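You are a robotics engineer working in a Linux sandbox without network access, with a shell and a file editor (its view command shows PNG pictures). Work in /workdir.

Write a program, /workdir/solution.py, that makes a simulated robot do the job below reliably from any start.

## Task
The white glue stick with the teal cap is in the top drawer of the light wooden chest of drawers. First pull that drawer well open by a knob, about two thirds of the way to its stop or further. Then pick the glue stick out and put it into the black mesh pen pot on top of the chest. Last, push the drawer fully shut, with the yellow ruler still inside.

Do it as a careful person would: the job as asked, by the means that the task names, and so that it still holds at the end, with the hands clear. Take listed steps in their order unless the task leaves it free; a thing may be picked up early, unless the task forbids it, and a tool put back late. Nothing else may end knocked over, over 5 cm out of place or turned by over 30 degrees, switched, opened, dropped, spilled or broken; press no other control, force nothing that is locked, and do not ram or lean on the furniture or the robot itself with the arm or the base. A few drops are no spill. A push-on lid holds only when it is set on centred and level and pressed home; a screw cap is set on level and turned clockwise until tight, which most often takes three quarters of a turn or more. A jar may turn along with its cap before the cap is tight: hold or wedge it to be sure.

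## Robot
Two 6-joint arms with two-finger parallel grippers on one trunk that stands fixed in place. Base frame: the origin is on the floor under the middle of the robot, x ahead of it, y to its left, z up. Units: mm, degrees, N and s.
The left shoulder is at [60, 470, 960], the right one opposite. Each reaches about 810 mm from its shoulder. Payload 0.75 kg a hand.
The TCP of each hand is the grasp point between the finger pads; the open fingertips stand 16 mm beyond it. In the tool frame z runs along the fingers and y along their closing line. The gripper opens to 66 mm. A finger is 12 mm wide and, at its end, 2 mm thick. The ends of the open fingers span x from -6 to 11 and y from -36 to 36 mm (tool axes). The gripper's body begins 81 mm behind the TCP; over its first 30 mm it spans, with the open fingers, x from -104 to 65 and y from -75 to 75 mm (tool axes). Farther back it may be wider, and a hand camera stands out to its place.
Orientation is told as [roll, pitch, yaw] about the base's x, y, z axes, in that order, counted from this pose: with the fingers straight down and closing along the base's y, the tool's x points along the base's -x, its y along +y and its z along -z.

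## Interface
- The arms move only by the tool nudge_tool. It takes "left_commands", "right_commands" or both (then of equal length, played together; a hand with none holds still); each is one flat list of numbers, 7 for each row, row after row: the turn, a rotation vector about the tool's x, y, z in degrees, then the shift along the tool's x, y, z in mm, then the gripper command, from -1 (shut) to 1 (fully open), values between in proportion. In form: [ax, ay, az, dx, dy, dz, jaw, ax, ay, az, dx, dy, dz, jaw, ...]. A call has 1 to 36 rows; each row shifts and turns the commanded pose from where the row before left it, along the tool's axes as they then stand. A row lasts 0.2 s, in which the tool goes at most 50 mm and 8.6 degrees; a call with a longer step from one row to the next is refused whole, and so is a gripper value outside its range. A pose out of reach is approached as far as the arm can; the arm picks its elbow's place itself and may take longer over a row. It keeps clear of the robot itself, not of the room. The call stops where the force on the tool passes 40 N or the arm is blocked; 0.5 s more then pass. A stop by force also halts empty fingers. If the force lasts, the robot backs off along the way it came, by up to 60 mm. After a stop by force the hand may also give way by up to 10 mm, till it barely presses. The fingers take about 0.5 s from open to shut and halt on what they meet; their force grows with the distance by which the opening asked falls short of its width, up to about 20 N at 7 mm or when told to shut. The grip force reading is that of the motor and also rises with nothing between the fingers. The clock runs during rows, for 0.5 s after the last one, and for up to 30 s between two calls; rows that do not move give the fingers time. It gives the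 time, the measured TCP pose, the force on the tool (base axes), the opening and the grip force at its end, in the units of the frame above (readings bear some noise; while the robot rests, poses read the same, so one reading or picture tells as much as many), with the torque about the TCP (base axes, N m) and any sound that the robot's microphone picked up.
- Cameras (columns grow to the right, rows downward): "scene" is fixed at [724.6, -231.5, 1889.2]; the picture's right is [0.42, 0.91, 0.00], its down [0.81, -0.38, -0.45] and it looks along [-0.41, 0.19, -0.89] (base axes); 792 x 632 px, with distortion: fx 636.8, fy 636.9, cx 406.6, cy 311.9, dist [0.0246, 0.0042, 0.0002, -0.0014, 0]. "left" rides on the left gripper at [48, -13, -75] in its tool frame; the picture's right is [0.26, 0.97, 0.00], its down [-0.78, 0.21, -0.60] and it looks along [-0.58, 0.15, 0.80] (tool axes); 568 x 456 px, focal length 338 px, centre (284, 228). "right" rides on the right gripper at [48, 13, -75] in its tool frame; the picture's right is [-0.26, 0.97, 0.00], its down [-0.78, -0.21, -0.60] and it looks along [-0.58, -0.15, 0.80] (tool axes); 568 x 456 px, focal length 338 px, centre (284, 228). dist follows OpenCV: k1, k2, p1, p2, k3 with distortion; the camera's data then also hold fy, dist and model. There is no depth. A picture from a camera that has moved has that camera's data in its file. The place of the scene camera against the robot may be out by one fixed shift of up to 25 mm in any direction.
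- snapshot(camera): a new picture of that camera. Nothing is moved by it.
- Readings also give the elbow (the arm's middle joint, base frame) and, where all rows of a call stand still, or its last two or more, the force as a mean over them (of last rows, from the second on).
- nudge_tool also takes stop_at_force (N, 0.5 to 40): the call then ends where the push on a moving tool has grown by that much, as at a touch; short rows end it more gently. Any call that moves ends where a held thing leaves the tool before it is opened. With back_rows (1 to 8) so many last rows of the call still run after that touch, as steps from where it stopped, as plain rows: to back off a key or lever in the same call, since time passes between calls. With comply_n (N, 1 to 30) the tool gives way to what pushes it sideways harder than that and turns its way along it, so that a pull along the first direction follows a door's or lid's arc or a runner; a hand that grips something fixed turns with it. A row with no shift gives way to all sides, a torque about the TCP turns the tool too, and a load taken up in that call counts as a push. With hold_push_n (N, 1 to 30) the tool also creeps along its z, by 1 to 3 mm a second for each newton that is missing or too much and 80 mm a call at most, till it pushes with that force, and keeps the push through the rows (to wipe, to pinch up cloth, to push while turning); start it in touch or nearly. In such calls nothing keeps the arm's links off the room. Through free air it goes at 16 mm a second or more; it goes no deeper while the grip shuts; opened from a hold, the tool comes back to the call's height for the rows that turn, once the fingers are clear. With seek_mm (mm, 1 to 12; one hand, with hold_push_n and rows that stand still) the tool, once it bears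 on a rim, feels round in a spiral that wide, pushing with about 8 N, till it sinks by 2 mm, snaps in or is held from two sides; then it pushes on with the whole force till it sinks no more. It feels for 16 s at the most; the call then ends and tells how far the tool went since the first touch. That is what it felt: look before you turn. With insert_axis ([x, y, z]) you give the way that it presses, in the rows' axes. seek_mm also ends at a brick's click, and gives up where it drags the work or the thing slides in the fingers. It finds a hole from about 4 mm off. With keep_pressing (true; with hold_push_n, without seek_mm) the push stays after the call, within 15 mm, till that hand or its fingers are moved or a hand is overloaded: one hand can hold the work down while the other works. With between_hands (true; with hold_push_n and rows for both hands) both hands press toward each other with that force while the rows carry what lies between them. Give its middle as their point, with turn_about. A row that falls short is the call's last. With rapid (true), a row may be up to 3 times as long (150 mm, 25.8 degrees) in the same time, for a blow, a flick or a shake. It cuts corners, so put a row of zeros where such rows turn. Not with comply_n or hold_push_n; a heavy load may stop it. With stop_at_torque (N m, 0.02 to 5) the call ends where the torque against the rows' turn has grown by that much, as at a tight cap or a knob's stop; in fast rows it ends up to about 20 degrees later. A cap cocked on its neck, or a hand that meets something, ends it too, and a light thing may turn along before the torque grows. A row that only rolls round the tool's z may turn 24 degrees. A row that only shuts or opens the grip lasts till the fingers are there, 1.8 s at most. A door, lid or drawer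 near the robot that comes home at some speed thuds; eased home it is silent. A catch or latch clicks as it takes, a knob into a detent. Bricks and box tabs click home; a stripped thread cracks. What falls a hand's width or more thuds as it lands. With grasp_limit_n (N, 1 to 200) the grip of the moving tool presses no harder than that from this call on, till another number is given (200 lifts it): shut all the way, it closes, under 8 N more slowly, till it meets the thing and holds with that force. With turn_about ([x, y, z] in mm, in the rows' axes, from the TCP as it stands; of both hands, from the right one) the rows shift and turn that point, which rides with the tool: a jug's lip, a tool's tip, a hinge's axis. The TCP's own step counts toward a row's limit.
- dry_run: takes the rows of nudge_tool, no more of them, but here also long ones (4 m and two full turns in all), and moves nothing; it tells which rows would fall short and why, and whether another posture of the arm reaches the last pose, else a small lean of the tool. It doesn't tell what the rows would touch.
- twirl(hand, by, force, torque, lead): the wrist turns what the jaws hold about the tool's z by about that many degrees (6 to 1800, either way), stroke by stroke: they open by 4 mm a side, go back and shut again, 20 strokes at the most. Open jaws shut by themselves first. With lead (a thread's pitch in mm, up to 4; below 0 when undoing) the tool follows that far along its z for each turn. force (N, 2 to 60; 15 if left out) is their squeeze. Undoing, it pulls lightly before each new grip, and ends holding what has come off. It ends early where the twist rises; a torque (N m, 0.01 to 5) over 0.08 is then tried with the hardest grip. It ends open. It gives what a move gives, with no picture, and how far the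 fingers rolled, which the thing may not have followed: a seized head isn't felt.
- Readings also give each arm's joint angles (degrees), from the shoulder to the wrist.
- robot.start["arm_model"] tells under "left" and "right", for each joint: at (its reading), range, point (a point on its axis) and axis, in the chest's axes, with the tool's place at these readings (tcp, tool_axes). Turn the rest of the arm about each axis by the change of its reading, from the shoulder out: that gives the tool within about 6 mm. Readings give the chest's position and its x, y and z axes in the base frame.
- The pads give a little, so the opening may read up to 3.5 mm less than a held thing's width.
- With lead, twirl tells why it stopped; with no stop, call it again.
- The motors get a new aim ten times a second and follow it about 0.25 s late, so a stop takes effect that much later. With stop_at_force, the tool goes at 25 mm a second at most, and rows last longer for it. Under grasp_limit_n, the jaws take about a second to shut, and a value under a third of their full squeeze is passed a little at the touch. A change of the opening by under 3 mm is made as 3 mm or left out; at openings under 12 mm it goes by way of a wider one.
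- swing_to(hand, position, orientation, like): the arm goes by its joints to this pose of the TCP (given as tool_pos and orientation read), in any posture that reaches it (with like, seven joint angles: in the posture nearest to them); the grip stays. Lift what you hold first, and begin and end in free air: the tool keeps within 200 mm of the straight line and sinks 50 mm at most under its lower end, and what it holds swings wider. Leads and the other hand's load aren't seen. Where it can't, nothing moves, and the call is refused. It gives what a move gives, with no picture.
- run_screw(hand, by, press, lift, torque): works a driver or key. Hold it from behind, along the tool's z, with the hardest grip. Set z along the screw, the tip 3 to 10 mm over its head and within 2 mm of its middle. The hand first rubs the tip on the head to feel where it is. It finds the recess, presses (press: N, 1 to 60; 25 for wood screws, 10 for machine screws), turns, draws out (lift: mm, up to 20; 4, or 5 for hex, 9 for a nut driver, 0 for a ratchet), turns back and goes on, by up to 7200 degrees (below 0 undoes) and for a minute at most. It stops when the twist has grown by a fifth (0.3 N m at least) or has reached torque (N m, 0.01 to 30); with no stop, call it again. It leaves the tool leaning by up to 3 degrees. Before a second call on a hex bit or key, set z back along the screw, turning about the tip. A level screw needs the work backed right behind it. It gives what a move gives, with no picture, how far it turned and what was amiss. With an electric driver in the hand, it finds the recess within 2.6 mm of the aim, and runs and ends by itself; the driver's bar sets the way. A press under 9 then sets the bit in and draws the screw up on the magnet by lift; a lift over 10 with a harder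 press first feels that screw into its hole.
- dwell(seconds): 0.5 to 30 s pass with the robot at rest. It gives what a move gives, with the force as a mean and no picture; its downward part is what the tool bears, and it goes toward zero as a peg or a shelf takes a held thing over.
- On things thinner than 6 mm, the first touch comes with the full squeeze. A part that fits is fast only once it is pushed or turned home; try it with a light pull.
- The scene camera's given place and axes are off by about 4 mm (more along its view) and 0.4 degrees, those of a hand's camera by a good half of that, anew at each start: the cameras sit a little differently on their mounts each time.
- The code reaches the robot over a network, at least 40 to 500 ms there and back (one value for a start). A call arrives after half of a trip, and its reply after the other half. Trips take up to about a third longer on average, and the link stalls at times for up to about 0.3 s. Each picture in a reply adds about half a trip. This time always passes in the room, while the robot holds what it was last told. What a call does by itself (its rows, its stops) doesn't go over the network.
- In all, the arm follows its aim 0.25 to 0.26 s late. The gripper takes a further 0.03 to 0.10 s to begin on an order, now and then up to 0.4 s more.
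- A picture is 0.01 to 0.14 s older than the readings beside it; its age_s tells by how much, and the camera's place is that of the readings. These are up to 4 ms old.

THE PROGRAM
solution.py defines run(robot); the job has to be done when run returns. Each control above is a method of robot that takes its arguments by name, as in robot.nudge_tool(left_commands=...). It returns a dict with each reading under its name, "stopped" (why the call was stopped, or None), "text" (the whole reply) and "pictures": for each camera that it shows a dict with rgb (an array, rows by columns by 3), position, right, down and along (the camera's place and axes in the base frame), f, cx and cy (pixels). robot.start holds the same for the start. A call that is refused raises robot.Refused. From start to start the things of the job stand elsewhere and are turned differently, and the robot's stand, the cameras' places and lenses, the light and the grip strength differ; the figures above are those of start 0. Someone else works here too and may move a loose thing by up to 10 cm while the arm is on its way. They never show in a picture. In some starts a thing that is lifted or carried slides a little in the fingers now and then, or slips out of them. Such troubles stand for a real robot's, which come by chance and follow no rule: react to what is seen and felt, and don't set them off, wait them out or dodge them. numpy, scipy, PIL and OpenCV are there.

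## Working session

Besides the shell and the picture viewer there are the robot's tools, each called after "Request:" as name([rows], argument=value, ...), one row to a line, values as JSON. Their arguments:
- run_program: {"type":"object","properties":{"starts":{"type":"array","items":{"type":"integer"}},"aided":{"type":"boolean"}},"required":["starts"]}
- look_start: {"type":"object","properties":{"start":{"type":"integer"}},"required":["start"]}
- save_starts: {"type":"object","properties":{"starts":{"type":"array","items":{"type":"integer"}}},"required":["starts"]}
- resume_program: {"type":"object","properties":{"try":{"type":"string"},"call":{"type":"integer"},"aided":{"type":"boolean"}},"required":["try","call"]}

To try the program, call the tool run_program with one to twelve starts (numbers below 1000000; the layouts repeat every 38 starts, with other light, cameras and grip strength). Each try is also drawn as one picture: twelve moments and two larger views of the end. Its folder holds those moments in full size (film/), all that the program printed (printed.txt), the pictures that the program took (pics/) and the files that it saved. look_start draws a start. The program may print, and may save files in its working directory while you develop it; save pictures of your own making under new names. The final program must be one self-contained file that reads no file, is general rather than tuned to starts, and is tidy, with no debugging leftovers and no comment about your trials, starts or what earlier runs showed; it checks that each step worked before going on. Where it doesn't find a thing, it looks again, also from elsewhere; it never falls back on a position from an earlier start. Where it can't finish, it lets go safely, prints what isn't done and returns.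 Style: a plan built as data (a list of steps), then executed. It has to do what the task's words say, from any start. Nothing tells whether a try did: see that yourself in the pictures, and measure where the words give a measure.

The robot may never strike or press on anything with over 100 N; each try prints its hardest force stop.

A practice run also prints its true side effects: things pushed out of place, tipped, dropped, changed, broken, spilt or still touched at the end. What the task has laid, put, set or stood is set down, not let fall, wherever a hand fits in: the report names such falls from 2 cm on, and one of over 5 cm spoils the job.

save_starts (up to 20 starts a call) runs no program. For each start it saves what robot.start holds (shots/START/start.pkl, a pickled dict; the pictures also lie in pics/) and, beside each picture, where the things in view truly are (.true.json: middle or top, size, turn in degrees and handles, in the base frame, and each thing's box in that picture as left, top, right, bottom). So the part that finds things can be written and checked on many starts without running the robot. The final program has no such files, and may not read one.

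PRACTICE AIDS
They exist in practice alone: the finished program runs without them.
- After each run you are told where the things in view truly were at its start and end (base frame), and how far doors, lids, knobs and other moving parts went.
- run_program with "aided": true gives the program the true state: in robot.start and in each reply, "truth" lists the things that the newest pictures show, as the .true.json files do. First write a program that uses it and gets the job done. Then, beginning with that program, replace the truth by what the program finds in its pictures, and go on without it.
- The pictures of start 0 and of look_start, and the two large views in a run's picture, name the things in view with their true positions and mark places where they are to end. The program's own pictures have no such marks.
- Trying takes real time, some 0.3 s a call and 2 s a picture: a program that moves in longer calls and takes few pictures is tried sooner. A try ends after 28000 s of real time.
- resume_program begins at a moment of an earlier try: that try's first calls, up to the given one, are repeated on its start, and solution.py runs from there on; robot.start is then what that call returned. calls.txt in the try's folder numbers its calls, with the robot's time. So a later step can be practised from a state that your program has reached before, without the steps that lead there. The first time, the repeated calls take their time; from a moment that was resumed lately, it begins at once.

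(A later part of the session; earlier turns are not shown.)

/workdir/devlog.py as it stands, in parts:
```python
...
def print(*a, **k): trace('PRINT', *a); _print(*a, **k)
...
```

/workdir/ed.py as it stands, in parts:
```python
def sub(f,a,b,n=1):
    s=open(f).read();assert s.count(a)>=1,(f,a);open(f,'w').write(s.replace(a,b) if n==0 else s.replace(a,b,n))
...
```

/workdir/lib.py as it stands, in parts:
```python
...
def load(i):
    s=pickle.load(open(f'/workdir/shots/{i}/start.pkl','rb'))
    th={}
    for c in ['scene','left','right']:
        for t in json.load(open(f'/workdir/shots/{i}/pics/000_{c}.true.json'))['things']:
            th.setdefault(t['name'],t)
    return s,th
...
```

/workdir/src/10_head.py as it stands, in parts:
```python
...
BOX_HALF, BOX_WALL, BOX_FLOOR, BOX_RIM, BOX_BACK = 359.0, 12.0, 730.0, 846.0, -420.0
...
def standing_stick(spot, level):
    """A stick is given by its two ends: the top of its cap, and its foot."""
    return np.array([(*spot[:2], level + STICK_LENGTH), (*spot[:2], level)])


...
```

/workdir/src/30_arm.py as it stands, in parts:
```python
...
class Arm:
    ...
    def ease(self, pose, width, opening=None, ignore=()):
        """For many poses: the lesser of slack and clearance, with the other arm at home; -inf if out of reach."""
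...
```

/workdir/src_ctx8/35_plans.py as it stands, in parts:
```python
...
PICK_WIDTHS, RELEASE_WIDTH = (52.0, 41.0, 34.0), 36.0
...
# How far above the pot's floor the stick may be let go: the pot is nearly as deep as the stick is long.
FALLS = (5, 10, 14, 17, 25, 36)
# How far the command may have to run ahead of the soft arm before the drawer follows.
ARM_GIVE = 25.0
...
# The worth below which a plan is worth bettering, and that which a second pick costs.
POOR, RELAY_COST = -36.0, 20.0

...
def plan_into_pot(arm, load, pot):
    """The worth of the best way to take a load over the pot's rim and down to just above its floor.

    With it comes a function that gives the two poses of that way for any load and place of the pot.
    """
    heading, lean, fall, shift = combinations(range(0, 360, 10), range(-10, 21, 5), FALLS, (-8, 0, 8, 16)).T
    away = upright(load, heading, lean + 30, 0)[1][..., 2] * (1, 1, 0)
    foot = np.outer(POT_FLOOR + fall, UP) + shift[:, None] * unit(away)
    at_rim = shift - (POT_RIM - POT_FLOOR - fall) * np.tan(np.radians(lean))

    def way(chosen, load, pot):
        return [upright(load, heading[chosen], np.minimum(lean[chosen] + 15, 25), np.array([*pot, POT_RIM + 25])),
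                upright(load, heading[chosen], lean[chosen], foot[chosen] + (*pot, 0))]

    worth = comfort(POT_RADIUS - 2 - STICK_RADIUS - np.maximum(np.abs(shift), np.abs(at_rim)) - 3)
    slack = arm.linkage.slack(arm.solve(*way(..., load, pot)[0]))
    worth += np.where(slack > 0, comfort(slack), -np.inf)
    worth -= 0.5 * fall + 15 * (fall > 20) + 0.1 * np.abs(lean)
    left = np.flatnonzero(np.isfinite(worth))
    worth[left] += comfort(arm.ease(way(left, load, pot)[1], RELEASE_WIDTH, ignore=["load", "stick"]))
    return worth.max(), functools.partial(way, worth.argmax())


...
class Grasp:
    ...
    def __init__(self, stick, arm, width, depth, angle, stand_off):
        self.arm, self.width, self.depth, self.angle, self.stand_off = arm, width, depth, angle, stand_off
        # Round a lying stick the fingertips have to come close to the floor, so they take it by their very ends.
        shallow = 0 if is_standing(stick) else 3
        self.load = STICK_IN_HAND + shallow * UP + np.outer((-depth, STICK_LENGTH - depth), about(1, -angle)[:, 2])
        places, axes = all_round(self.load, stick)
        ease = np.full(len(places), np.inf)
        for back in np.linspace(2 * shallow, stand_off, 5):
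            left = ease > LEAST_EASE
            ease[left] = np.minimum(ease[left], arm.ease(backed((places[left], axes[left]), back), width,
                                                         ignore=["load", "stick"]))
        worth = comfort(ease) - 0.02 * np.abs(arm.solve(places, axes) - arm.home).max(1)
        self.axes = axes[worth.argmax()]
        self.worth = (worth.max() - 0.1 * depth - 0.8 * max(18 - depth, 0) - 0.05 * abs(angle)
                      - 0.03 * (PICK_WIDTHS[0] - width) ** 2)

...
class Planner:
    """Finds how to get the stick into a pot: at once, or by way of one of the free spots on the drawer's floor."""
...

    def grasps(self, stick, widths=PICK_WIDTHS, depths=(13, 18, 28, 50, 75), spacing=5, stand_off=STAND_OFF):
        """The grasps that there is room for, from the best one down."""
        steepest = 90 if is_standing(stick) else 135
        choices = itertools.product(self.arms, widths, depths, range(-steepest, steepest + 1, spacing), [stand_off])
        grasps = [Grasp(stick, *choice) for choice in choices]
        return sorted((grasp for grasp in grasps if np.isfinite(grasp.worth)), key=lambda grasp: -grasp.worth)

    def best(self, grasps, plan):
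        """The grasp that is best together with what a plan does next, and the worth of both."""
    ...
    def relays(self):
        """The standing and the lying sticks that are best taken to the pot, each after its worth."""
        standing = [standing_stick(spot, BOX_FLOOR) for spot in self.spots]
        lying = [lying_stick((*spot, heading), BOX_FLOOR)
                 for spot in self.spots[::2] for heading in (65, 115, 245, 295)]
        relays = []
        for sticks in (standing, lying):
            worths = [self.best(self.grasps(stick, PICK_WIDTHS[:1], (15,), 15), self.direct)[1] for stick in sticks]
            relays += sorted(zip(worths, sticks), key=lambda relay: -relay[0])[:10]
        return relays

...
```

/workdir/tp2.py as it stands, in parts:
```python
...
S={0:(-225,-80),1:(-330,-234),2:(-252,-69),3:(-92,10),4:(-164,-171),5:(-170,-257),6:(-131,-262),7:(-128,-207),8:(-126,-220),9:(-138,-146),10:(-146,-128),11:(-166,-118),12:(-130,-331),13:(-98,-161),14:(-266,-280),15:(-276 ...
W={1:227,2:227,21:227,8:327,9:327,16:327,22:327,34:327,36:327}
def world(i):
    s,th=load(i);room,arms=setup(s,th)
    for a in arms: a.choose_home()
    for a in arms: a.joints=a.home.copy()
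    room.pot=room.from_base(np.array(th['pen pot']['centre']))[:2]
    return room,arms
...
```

```bash
cd /workdir; for s in 48 57 0; do echo == $s; sed -n '/^> take/,$p' runs/038_start$s/trace.txt | grep -E "^> (take|set_|put)|load|PRINT|stick T.*arr" | cut -c1-170 | sed 's/array//; s/true//' | awk '!/stick True/ || 1' | grep -v "^     stick" ; done
```

```text
== 48
> take ['Grasp(left w52.0 d28 a-45 s80 z[ 1.8  6.8 -7.1] -7)']
     load [-17.3   0.  -15.8] ang -45 -> [-16.8   0.  -16.2] ang -45 centre [ 116.5 -131.2  780.2] tilt 0  (([ 117.4, -128. ,  779. ]), 0)
> put []
     load [-16.8   0.  -16.2] ang -45 -> [ 1.7  0.  -2. ] ang -43 centre [ 138.4 -134.8  823. ] tilt 2  (([ 137.9, -130.1,  820. ]), 3)
     load [ 1.7  0.  -2. ] ang -43 -> [ 4.3 -0.  -0.7] ang -41 centre [ -64.6 -128.2 1063.7] tilt 27  (([ -67.2, -123. , 1062. ]), 27)
> set_down ['left', [[[-53.9, -146.0, 1114.5], [-4.6, 7.9, -4.1]], [[-70.4, -117.4, 1020.4], [-3.9, 6.7, -6.3]]], 36.0]
PRINT Done.
== 57
> take ['Grasp(left w34.0 d28 a40 s80 z[ 4.9 -4.1 -7.7] -49)']
     load [ 20.5   0.  -17.4] ang 40 -> [ 20.   -0.  -18.8] ang 40 centre [ 261.1 -322.7  783.4] tilt 0  (([ 260.2, -318.9,  779. ]), 0)
> put []
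     load [ 20.   -0.  -18.8] ang 40 -> [ 19.1  -0.  -18. ] ang 39 centre [ 195.7 -285.5  852.2] tilt 1  (([ 195.2, -280.7,  848. ]), 0)
     load [ 19.1  -0.  -18. ] ang 39 -> [ 17.4  -0.  -15.8] ang 40 centre [ -45.8 -174.3 1062.6] tilt 13  (([ -48.8, -169.7, 1058. ]), 12)
> set_down ['left', [[[-49.1, -185.6, 1093.4], [0.0, 8.2, -5.7]], [[-49.1, -166.7, 1014.7], [0.0, 6.5, -7.6]]], 36.0]
PRINT Done.
== 0
> take ['Grasp(right w52.0 d28 a-35 s80 z[-5.7 -0.5 -8.2] -6)']
     load [-13.6   0.  -18.9] ang -35 -> [-11.2   0.  -20.3] ang -33 centre [120.  -83.7 782.2] tilt 2  (([118.1, -78.5, 779. ]), 0)
> put []
     load [-11.2   0.  -20.3] ang -33 -> [-11.1   0.  -20.5] ang -33 centre [124.2 -85.9 814. ] tilt 1  (([121.6, -80.6, 811. ]), 1)
> set_aside ['right', [[162.0, -270.0, 827.0], [162.0, -270.0, 730.0]]]
     load [-11.1   0.  -20.5] ang -33 -> [ -9.3  -0.  -18.1] ang -33 centre [ 165.2 -263.3  823.3] tilt 1  (([ 162.6, -261.6,  820. ]), 3)
> set_down ['right', [[[160.6, -271.4, 851.7], [-3.9, -3.9, -8.4]], [[160.6, -271.4, 809.7], [-3.9, -3.9, -8.4]]], 41.0]
> take ['Grasp(left w52.0 d28 a0 s80 z[  0.   0. -10.] -4)']
     load [  2.5   0.  -24. ] ang 0 -> [ -0.2   0.  -25.6] ang 0 centre [ 163.9 -267.4  781.9] tilt 0  (([ 159.8, -267.3,  779. ]), 0)
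> put []
     load [ -0.2   0.  -25.6] ang 0 -> [ -0.4   0.  -25.5] ang -0 centre [ 163.3 -269.2  819.9] tilt 1  (([ 159.8, -268.7,  817. ]), 1)
     load [ -0.4   0.  -25.5] ang -0 -> [  0.2  -0.  -23.2] ang 1 centre [ -57.9 -280.9 1074.2] tilt 16  (([ -62.9, -277.9, 1071. ]), 16)
> set_down ['left', [[[-48.1, -250.5, 1094.3], [-0.9, -2.5, -9.6]], [[-54.6, -268.4, 995.8], [-0.0, -0.1, -10.0]]], 36.0]
PRINT put the glue stick into the pen pot: things have shifted, and the way down is no longer free
> put []
     load [  0.2  -0.  -23.2] ang 1 -> [  0.1  -0.  -23.1] ang 1 centre [ -15.1 -321.3 1151.7] tilt 16  (([ -19.8, -318.2, 1150. ]), 16)
     load [  0.1  -0.  -23.1] ang 1 -> [ -0.4   0.  -19. ] ang -0 centre [ -44.4 -274.4 1067.3] tilt 16  (([ -50.2, -275.1, 1066. ]), 15)
> set_down ['left', [[[-70.2, -255.3, 1098.2], [2.0, -1.7, -9.7]], [[-54.8, -268.3, 1000.0], [0.0, -0.0, -10.0]]], 36.0]
PRINT put the glue stick into the pen pot: things have shifted, and the way down is no longer free
> put []
     load [ -0.4   0.  -19. ] ang -0 -> [ -0.5   0.  -19. ] ang -0 centre [ -51.  -273.9 1077.3] tilt 15  (([ -56.6, -274.4, 1077. ]), 15)
     load [ -0.5   0.  -19. ] ang -0 -> [ -0.1  -0.  -19.1] ang 1 centre [ -55.3 -282.4 1073.3] tilt 16  (([ -59.4, -282.8, 1072. ]), 16)
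> set_down ['left', [[[-58.1, -248.8, 1098.3], [0.5, -2.6, -9.6]], [[-54.6, -268.7, 999.9], [0.0, -0.1, -10.0]]], 36.0]
PRINT put the glue stick into the pen pot: things have shifted, and the way down is no longer free
> put []
     load [ -0.1  -0.  -19.1] ang 1 -> [ -0.1  -0.  -19.1] ang 0 centre [ -33.4 -294.7 1112. ] tilt 16  (([ -37.5, -294.9, 1111. ]), 16)
     load [ -0.1  -0.  -19.1] ang 0 -> [ -0.7  -0.  -16.8] ang 1 centre [ -59.5 -282.9 1072.1] tilt 15  (([ -65.8, -280.7, 1072. ]), 15)
> set_down ['left', [[[-61.5, -287.0, 1100.7], [0.9, 2.6, -9.6]], [[-54.4, -267.5, 1002.2], [0.0, 0.1, -10.0]]], 36.0]
PRINT Done.
```

```bash
cd /workdir; cat tp3.py; cat > t108.py <<'E'
from tp2 import *
for i in map(int,sys.argv[1:]):
    room,arms=world(i);t=W[i] if i in (1,2,21) else 275
    room.opening=t;room.stick=standing_stick(np.add(S[i],(t,0)),BOX_FLOOR);P=Planner(arms,room.pot,np.zeros((0,2)));o=f'{i:2}'
    for d in (13,18,23,28):
        g,w=P.best(P.grasps(room.stick,depths=(d,)),P.direct)
        if g is None: o+=' | none'+' '*22;continue
        pw,way=plan_into_pot(g.arm,g.load,room.pot);p,ax=way(g.load,room.pot)[1];foot=p+ax@g.load[1]
        e=g.arm.ease((p[None],ax[None]),RELEASE_WIDTH,ignore=['load','stick'])[0]
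        o+=f' | {g.arm.side[0]} a{g.angle:3} g{g.worth:4.0f} p{pw:4.0f} f{foot[2]-905:2.0f} e{e:3.0f}'
    print(o,flush=True)
E
OMP_NUM_THREADS=1 python3 t108.py $(seq 0 18) > o1.txt & OMP_NUM_THREADS=1 python3 t108.py $(seq 19 37) > o2.txt; wait; cat o1.txt o2.txt
```

```text
from tp2 import *
def show(g,room,P):
    if not g: return 'NONE'
    a=g.arm;p=g.pose(room.stick);l=g.load;w,way=plan_into_pot(a,l,room.pot);e,r=way(l,room.pot);foot=r[0]+r[1]@l[1];d=r[1]@unit(l[1]-l[0])
    o=f"{a.side[0]} {g.worth:.0f} w{g.width:.0f} d{g.depth} a{g.angle} s{g.stand_off:.0f} cl {a.clearance(a.solve(*p),g.width,ignore=['stick']):.0f} | rel {w:.0f} fall {foot[2]-905:.0f} lean {np.degrees(np.arccos(-d[2]*.99999)):.0f} cl {a.clearance(a.solve(*r),RELEASE_WIDTH,ignore=['stick']):.0f} el {a.solve(*e)[2]:.0f} {a.solve(*r)[2]:.0f}"
    if w<POOR:
        rw,st=P.by_relay(a,l);o+=f' RELAY {rw:.0f} {None if st is None else st.round().tolist()}'
    return o
def spots(t): return combinations(np.arange(t + FACE_BACK - 70, 40, -35), range(-270, 271, 45))
def one(i):
    room,arms=world(i);wide=W.get(i,343);out=f'{i}'
    for t in sorted({min(275,wide),wide}):
        room.opening=t;room.stick=standing_stick(np.add(S[i],(t,0)),BOX_FLOOR);t0=time.time();P=Planner(arms,room.pot,spots(t))
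        g,w=P.choose(room.stick)
        out+=f' [{t}] {w:.0f}: {show(g,room,P)} {time.time()-t0:.0f}s'
        if w>POOR: break
    print(out,flush=True)
if __name__=='__main__':
    import multiprocessing as mp
    with mp.Pool(2) as Q: Q.map(one,list(map(int,sys.argv[1:])),1)
 0 | l a-55 g -17 p -13 f17 e  8 | l a-50 g -18 p -19 f17 e  6 | l a-65 g -16 p -34 f36 e 12 | l a-55 g -18 p -34 f36 e 11
 1 | none                       | none                       | none                       | none                      
 2 | r a-60 g -15 p -34 f36 e 15 | r a-60 g -14 p -34 f36 e 11 | r a-60 g -14 p -38 f36 e  8 | r a-55 g -12 p -54 f36 e  5
 3 | none                       | none                       | none                       | none                      
 4 | l a-40 g  -9 p -14 f17 e  8 | l a-35 g  -5 p -21 f17 e  5 | l a-30 g  -5 p -34 f36 e 12 | l a-35 g  -6 p -35 f36 e 10
 5 | l a  5 g  -7 p  -6 f10 e 10 | l a  5 g  -3 p  -9 f17 e 11 | l a  5 g  -4 p -12 f17 e  8 | l a  5 g  -4 p -19 f17 e  6
 6 | l a  0 g  -6 p  -6 f10 e 10 | l a  0 g  -3 p  -8 f14 e 10 | l a  0 g  -3 p -11 f17 e  9 | l a  0 g  -4 p -16 f17 e  6
 7 | l a-35 g  -8 p  -9 f14 e 10 | l a-35 g  -5 p -12 f17 e  8 | l a-30 g  -5 p -18 f17 e  6 | l a-30 g  -6 p -32 f17 e  2
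 8 | l a-45 g -10 p -17 f17 e  6 | l a-45 g  -9 p -30 f25 e  9 | l a-40 g  -6 p -34 f36 e 13 | l a-40 g  -7 p -38 f36 e  8
 9 | l a-60 g -11 p -19 f17 e  6 | l a-40 g  -5 p -34 f36 e 13 | l a-55 g  -8 p -33 f36 e 12 | l a-60 g  -9 p -38 f36 e  8
10 | l a-50 g -10 p -16 f17 e  6 | l a-50 g  -7 p -27 f17 e  3 | l a-45 g  -6 p -34 f36 e 12 | l a-45 g  -7 p -35 f36 e  9
11 | l a-45 g  -9 p -10 f17 e 10 | l a-45 g  -6 p -20 f17 e  5 | l a-40 g  -6 p -29 f17 e  3 | l a-40 g  -6 p -34 f36 e 11
12 | l a 35 g -28 p -24 f17 e  6 | l a 25 g -19 p -36 f36 e 11 | l a 30 g -23 p -35 f36 e 11 | l a 30 g -23 p -41 f36 e  7
13 | l a-30 g  -8 p  -7 f14 e 11 | l a-30 g  -5 p -10 f17 e  9 | l a-30 g  -5 p -17 f17 e  6 | l a-25 g  -6 p -24 f17 e  4
14 | l a 40 g  -9 p  -9 f17 e 10 | l a 40 g  -7 p -15 f17 e  7 | l a 40 g  -8 p -25 f17 e  5 | l a 40 g -10 p -33 f36 e 12
15 | none                       | none                       | none                       | none                      
16 | l a 15 g  -7 p  -7 f14 e 11 | l a 15 g  -4 p -10 f17 e 10 | l a 20 g  -5 p -13 f17 e  8 | l a 15 g  -5 p -19 f17 e  6
17 | l a-35 g  -9 p  -9 f14 e 10 | l a-35 g  -5 p -12 f17 e  8 | l a-25 g  -5 p -25 f17 e  4 | l a-25 g  -5 p -34 f36 e 11
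18 | l a-30 g  -9 p  -7 f14 e 11 | l a-30 g  -5 p -10 f17 e  9 | l a-30 g  -6 p -17 f17 e  6 | l a-30 g  -7 p -27 f17 e  3
19 | l a 35 g -46 p  -9 f14 e  9 | l a 35 g -43 p -13 f17 e  8 | l a 35 g -45 p -27 f17 e  3 | l a 35 g -46 p -33 f36 e 13
20 | l a-30 g -16 p  -7 f14 e 11 | l a-30 g -15 p -10 f17 e  9 | l a-25 g -20 p -15 f17 e  7 | l a-25 g -21 p -24 f17 e  4
21 | l a 25 g  -9 p -18 f17 e  6 | l a-25 g  -6 p -28 f17 e  3 | l a 25 g  -5 p -35 f36 e 11 | l a-25 g  -7 p -37 f36 e  8
22 | l a-50 g -10 p -16 f17 e  6 | l a-50 g  -6 p -27 f17 e  3 | l a-50 g  -7 p -33 f36 e 13 | l a-45 g  -7 p -34 f36 e 10
23 | none                       | none                       | none                       | none                      
24 | l a-60 g -11 p -19 f17 e  6 | l a-50 g  -6 p -32 f25 e  8 | l a 55 g  -7 p -33 f36 e 11 | l a-55 g  -8 p -36 f36 e  9
25 | l a 20 g  -8 p  -8 f14 e 10 | l a 20 g  -4 p -10 f17 e  9 | l a 20 g  -5 p -13 f17 e  8 | l a 20 g  -5 p -21 f17 e  5
26 | l a-25 g  -8 p  -7 f10 e  9 | l a-25 g  -4 p -10 f17 e 10 | l a-25 g  -5 p -15 f17 e  7 | l a-25 g  -5 p -24 f17 e  4
27 | l a 30 g  -9 p  -8 f14 e 10 | l a 30 g  -6 p -11 f17 e 10 | l a 30 g  -7 p -18 f17 e  6 | l a-35 g  -8 p -28 f17 e  4
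28 | r a-50 g -11 p -11 f17 e  9 | r a-50 g  -7 p -19 f17 e  6 | r a-45 g -11 p -25 f17 e  5 | r a-50 g  -8 p -33 f36 e 12
29 | l a-50 g -10 p -16 f17 e  6 | l a-50 g  -6 p -27 f17 e  3 | l a-40 g  -6 p -34 f36 e 13 | l a-45 g  -7 p -34 f36 e 10
30 | l a-35 g  -8 p  -8 f14 e 10 | l a-30 g  -5 p -10 f17 e  9 | l a-30 g  -5 p -17 f17 e  6 | l a-35 g  -6 p -31 f17 e  3
31 | l a-40 g -16 p  -9 f17 e 11 | l a-35 g -15 p -12 f17 e  8 | l a-35 g -20 p -22 f17 e  5 | l a 25 g -19 p -34 f36 e 11
32 | l a-45 g  -9 p -10 f17 e 10 | l a-45 g  -6 p -20 f17 e  5 | l a-40 g  -6 p -29 f17 e  3 | l a-45 g  -7 p -33 f36 e 13
33 | l a-10 g  -7 p  -7 f10 e  9 | l a-10 g  -4 p  -9 f17 e 10 | l a -5 g  -4 p -12 f17 e  8 | l a-15 g  -5 p -19 f17 e  6
34 | l a-45 g -12 p -16 f17 e  6 | l a-40 g  -6 p -25 f17 e  4 | l a-35 g  -6 p -34 f36 e 11 | l a-40 g  -7 p -35 f36 e 10
35 | l a-45 g -10 p -10 f17 e 10 | l a-45 g  -6 p -20 f17 e  5 | l a-40 g  -6 p -29 f17 e  3 | l a-45 g  -7 p -33 f36 e 13
36 | l a-35 g -59 p  -8 f14 e 10 | l a-40 g -60 p -14 f17 e  8 | l a-40 g -60 p -22 f17 e  5 | l a-40 g -61 p -33 f36 e 12
37 | l a 15 g  -7 p  -8 f14 e 10 | l a 15 g  -4 p -11 f17 e  9 | l a 20 g  -7 p -14 f17 e  7 | l a 20 g  -7 p -21 f17 e  5
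```

```bash
cd /workdir; sed -n '/^> put/,/^> find_pot/p' runs/038_start57/trace.txt | cut -c1-200 | tail -14;  for r in runs/036_start{39,40}; do grep "^> set_down\|^> take" $r/trace.txt; done
```

```text
  #73 look left scores [140. 141.] err [ 1.  -0.2  0.2 -4.2 -1.  -1.   8.1 -5.8  1.3] t 343.0+-1.6 true 343.0 jump [3.9 1.2 0.6] at [ -45.8 -183.  1086.5] doubt 3
     load [ 19.1  -0.  -18. ] ang 39 -> [ 17.4  -0.  -15.8] ang 40 centre [ -45.8 -174.3 1062.6] tilt 13 true (array([ -48.8, -169.7, 1058. ]), 12)
  #74 scene t 343.0+-1.7 true 343.0
     pot True [ -49.1 -163.6] true (array([ -50.9, -163.3,  949. ]), 0)
> set_down ['left', [[[-49.1, -185.6, 1093.4], [0.0, 8.2, -5.7]], [[-49.1, -166.7, 1014.7], [0.0, 6.5, -7.6]]], 36.0]
  #75 l 3 at [ -49.4 -184.1 1089.4] lag [ 1.9 -8.8 30.9] q [ 18  29  59  35  45 142] off [-0.2 -3.6  1.7  0.9 -1.3 -0.5] F [-14  25   7] w 23.2 26 T 193.6
  #76 l 14 at [ -48.2 -166.7 1016.2] lag [ 1.5 -0.7 12.4] q [ 20  42  44  23  59 152] off [ 0.1 -1.6  1.   0.  -1.   0.3] F [ 11 -24  -7] w 23.2 26 T 197.2
  #77 l 6 at [ -47.4 -166.1 1016.4] lag [ 0.7 -1.3 12.2] q [ 20  42  44  22  59 152] off [-0.  -1.6  1.3  0.4 -1.1  0. ] F [  5 -13  -2] w 36.3 0 T 199.0
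> withdraw []
  #78 l 8 at [ -49.4 -166.5 1079.4] lag [ 2.3 -7.9 33.4] q [ 19  35  50  31  50 147] off [-0.1 -3.8  1.9  0.7 -1.5 -0.4] F [-14  28   6] w 36.3 0 T 201.4
  #79 l 16 at [ 127.9 -467.1 1262.9] lag [  3.4 -10.    5.2] q [ 24 -16  73  25  94 112] off [-0.3 -2.1  1.2  0.5 -0.1 -0.4] F [-3 10 14] w 36.3 0 T 205.3
  #80 l 21 at [ -11.3 -624.  1160.3] lag [ 5.6 -8.2  2.7] q [  0 -18  90   0 109   0] off [-0.3 -2.1  1.3 -0.1 -0.  -0.1] F [-8 10 10] w 36.3 0 T 210.1
  #81 l 6 at [ -11.  -625.3 1160.2] lag [ 5.3 -6.9  2.9] q [  0 -19  90   0 109   0] off [-0.4 -1.9  1.   0.2 -0.  -0.1] F [-9  8 10] w 65.9 0 T 212.0
> find_pot []
> take ['Grasp(left w52.0 d13 a-90 s30 z[-9.8  1.7 -0. ] -34)']
> set_down ['left', [[[-51.5, -52.6, 1109.6], [-8.6, 5.0, 1.1]], [[-64.3, -45.2, 1027.5], [-8.6, 4.9, -1.5]]], 36.0]
> take ['Grasp(right w52.0 d18 a-60 s80 z[-8.1  3.  -5. ] -11)']
> set_down ['right', [[[-34.1, -221.5, 1097.7], [-8.6, -5.0, -0.7]], [[-58.9, -235.8, 1023.2], [-8.2, -4.7, -3.2]]], 36.0]
```

```bash
cd /workdir; python3 - <<'E'
from ed import *
P='/workdir/src/35_plans.py'
sub(P,'FALLS = (5, 10, 14, 17, 25, 36)','FALLS = (5, 11, 17, 23, 29, 35)')
sub(P,'worth -= 0.5 * fall + 15 * (fall > 20) + 0.1 * np.abs(lean)','worth -= 0.5 * fall + 4 * (fall > 20) + 0.1 * np.abs(lean)')
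sub(P,'''        self.worth = (worth.max() - 0.1 * depth - 0.8 * max(18 - depth, 0) - 0.05 * abs(angle)
''','''        self.worth = (worth.max() - 0.1 * depth - 0.1 * max(SAFE_DEPTH - depth, 0) ** 2 - 0.05 * abs(angle)
''')
sub(P,'''# How far the command may have''','''# How far below the top of its cap the stick is best held, so that it may slide a little and stay in the fingers.
SAFE_DEPTH = 28
# How far the command may have''')
sub(P,'depths=(13, 18, 28, 50, 75)','depths=(13, 18, 23, 28, 50, 75)')
sub(P,'PICK_WIDTHS[:1], (15,), 15)','PICK_WIDTHS[:1], (23,), 15)')
sub(P,'POOR, RELAY_COST = -36.0, 20.0','POOR, RELAY_COST = -42.0, 20.0')
E
OMP_NUM_THREADS=1 python3 tp3.py $(seq 0 37) | sort -n | cut -c1-260
```

```text
0 [275] -40: l -18 w52 d23 a-65 s80 cl 14 | rel -22 fall 35 lean 5 cl 11 el 71 73 5s
1 [227] -79: l -53 w52 d18 a-85 s30 cl 0 | rel -26 fall 35 lean 10 cl 8 el 85 82 10s
2 [227] -45: r -17 w52 d23 a-60 s80 cl 8 | rel -28 fall 35 lean 5 cl 7 el 46 33 11s
3 [275] -83: r -34 w52 d18 a10 s80 cl 3 | rel -inf fall 5 lean 10 cl 31 el 11 11 RELAY -49 [[164.0, -180.0, 827.0], [164.0, -180.0, 730.0]] 6s [343] -56: r -8 w52 d23 a-5 s80 cl 11 | rel -inf fall 5 lean 10 cl 37 el 11 11 RELAY -47 [[197.0, -180.0, 827.0], [19
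4 [275] -30: l -6 w52 d28 a-35 s80 cl 26 | rel -23 fall 35 lean 5 cl 10 el 56 34 4s
5 [275] -18: l -6 w52 d23 a5 s80 cl 28 | rel -12 fall 17 lean 0 cl 8 el 48 41 6s
6 [275] -17: l -6 w52 d23 a0 s80 cl 18 | rel -11 fall 17 lean 0 cl 9 el 49 38 6s
7 [275] -26: l -6 w52 d28 a-35 s80 cl 31 | rel -20 fall 29 lean 0 cl 10 el 55 36 3s
8 [275] -31: l -8 w52 d23 a-40 s80 cl 16 | rel -23 fall 35 lean 10 cl 12 el 61 39 5s
9 [275] -33: l -8 w52 d23 a-40 s80 cl 40 | rel -24 fall 35 lean 10 cl 10 el 55 33 5s
10 [275] -31: l -7 w52 d28 a-45 s80 cl 40 | rel -24 fall 35 lean 5 cl 9 el 59 34 4s
11 [275] -29: l -8 w52 d23 a-40 s80 cl 13 | rel -21 fall 29 lean 5 cl 10 el 64 44 4s
12 [275] -49: l -25 w52 d23 a30 s80 cl 4 | rel -24 fall 35 lean 15 cl 10 el 47 36 9s [343] -49: l -25 w52 d23 a30 s80 cl 4 | rel -24 fall 35 lean 15 cl 10 el 47 36 14s
13 [275] -24: l -8 w52 d23 a-30 s80 cl 13 | rel -17 fall 23 lean 0 cl 10 el 58 39 6s
14 [275] -29: l -11 w52 d23 a40 s80 cl 9 | rel -19 fall 29 lean 0 cl 11 el 91 81 3s
15 [275] -inf: NONE 3s [343] -81: l -43 w34 d23 a25 s80 cl 2 | rel -39 fall 35 lean 20 cl 6 el 32 34 11s
16 [275] -20: l -7 w52 d23 a20 s80 cl 19 | rel -13 fall 17 lean 5 cl 8 el 64 57 5s
17 [275] -27: l -8 w52 d23 a-30 s80 cl 12 | rel -19 fall 29 lean 5 cl 12 el 64 43 4s
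18 [275] -25: l -8 w52 d23 a-30 s80 cl 12 | rel -17 fall 23 lean 0 cl 10 el 60 39 4s
19 [275] -66: l -53 w34 d18 a35 s80 cl 1 | rel -13 fall 17 lean 0 cl 8 el 54 34 9s [343] -66: l -53 w34 d18 a35 s80 cl 1 | rel -13 fall 17 lean 0 cl 8 el 54 34 13s
20 [275] -35: l -25 w41 d18 a-30 s80 cl 7 | rel -10 fall 17 lean 0 cl 9 el 60 43 3s
21 [227] -31: l -8 w52 d23 a25 s80 cl 14 | rel -24 fall 35 lean 15 cl 10 el 48 38 5s
22 [275] -31: l -7 w52 d28 a-45 s80 cl 30 | rel -24 fall 35 lean 5 cl 9 el 58 35 5s
23 [275] -176: r -75 w52 d13 a30 s80 cl -2 | rel -inf fall 5 lean 10 cl 36 el 11 11 RELAY -101 [[164.0, -270.0, 827.0], [164.0, -270.0, 730.0]] 5s [343] -65: r -14 w52 d23 a-15 s80 cl 7 | rel -inf fall 5 lean 10 cl 11 el 11 11 RELAY -50 [[197.0, -180.0, 827.0]
24 [275] -31: l -9 w52 d23 a55 s80 cl 21 | rel -22 fall 35 lean 0 cl 12 el 55 36 4s
25 [275] -21: l -7 w52 d23 a20 s80 cl 17 | rel -13 fall 17 lean 5 cl 8 el 49 45 4s
26 [275] -22: l -7 w52 d23 a-25 s80 cl 24 | rel -15 fall 17 lean 0 cl 7 el 56 38 4s
27 [275] -26: l -9 w52 d23 a30 s80 cl 13 | rel -17 fall 23 lean 5 cl 10 el 55 43 4s
28 [275] -30: r -10 w52 d23 a-50 s80 cl 13 | rel -20 fall 29 lean 5 cl 11 el 70 71 5s
29 [275] -31: l -7 w52 d28 a-45 s80 cl 35 | rel -24 fall 35 lean 5 cl 9 el 59 35 4s
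30 [275] -24: l -8 w52 d23 a-30 s80 cl 22 | rel -17 fall 23 lean 0 cl 10 el 57 34 5s
31 [275] -37: l -25 w41 d18 a-35 s80 cl 8 | rel -12 fall 17 lean 0 cl 8 el 59 39 3s
32 [275] -27: l -9 w52 d23 a-45 s80 cl 28 | rel -19 fall 29 lean 0 cl 11 el 62 40 2s
33 [275] -19: l -6 w52 d23 a-5 s80 cl 37 | rel -12 fall 17 lean 5 cl 8 el 53 35 5s
34 [275] -32: l -7 w52 d28 a-40 s80 cl 24 | rel -24 fall 35 lean 5 cl 9 el 56 35 5s
35 [275] -28: l -9 w52 d23 a45 s80 cl 12 | rel -19 fall 29 lean 0 cl 11 el 59 39 4s
36 [275] -81: l -63 w34 d23 a-40 s80 cl -1 | rel -19 fall 29 lean 0 cl 11 el 71 56 12s [327] -63: r -19 w52 d23 a20 s80 cl 5 | rel -inf fall 5 lean 10 cl 36 el 11 11 RELAY -44 [[216.0, -225.0, 827.0], [216.0, -225.0, 730.0]] 18s
37 [275] -24: l -9 w52 d23 a20 s80 cl 10 | rel -14 fall 17 lean 0 cl 8 el 51 31 5s
```

```bash
cd /workdir && ls src && wc -l src/*.py && cat build.sh && cat ed.py
```

```text
10_head.py
20_vision.py
30_arm.py
35_plans.py
40_job.py
90_run.py
  302 src/10_head.py
  381 src/20_vision.py
  446 src/30_arm.py
  195 src/35_plans.py
  396 src/40_job.py
   39 src/90_run.py
 1759 total
#!/bin/bash
# build.sh [dev]
cd /workdir
python3 - "$1" <<'PY'
import glob,sys
s='\n\n\n'.join(open(f).read().strip('\n') for f in sorted(glob.glob('src/*.py')))+'\n'
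if sys.argv[1]=='dev': s+='\n\n'+open('devlog.py').read()
open('solution.py','w').write(s);compile(s,'solution.py','exec');print(len(s.splitlines()),'lines')
PY
def sub(f,a,b,n=1):
    s=open(f).read();assert s.count(a)>=1,(f,a);open(f,'w').write(s.replace(a,b) if n==0 else s.replace(a,b,n))
def between(f,a,b,new):
    s=open(f).read();i=s.index(a);j=s.index(b,i) if b else len(s);open(f,'w').write(s[:i]+new+s[j:])
H,V,A,J,R=['/workdir/src/'+x for x in('10_head.py','20_vision.py','30_arm.py','40_job.py','90_run.py')]
```

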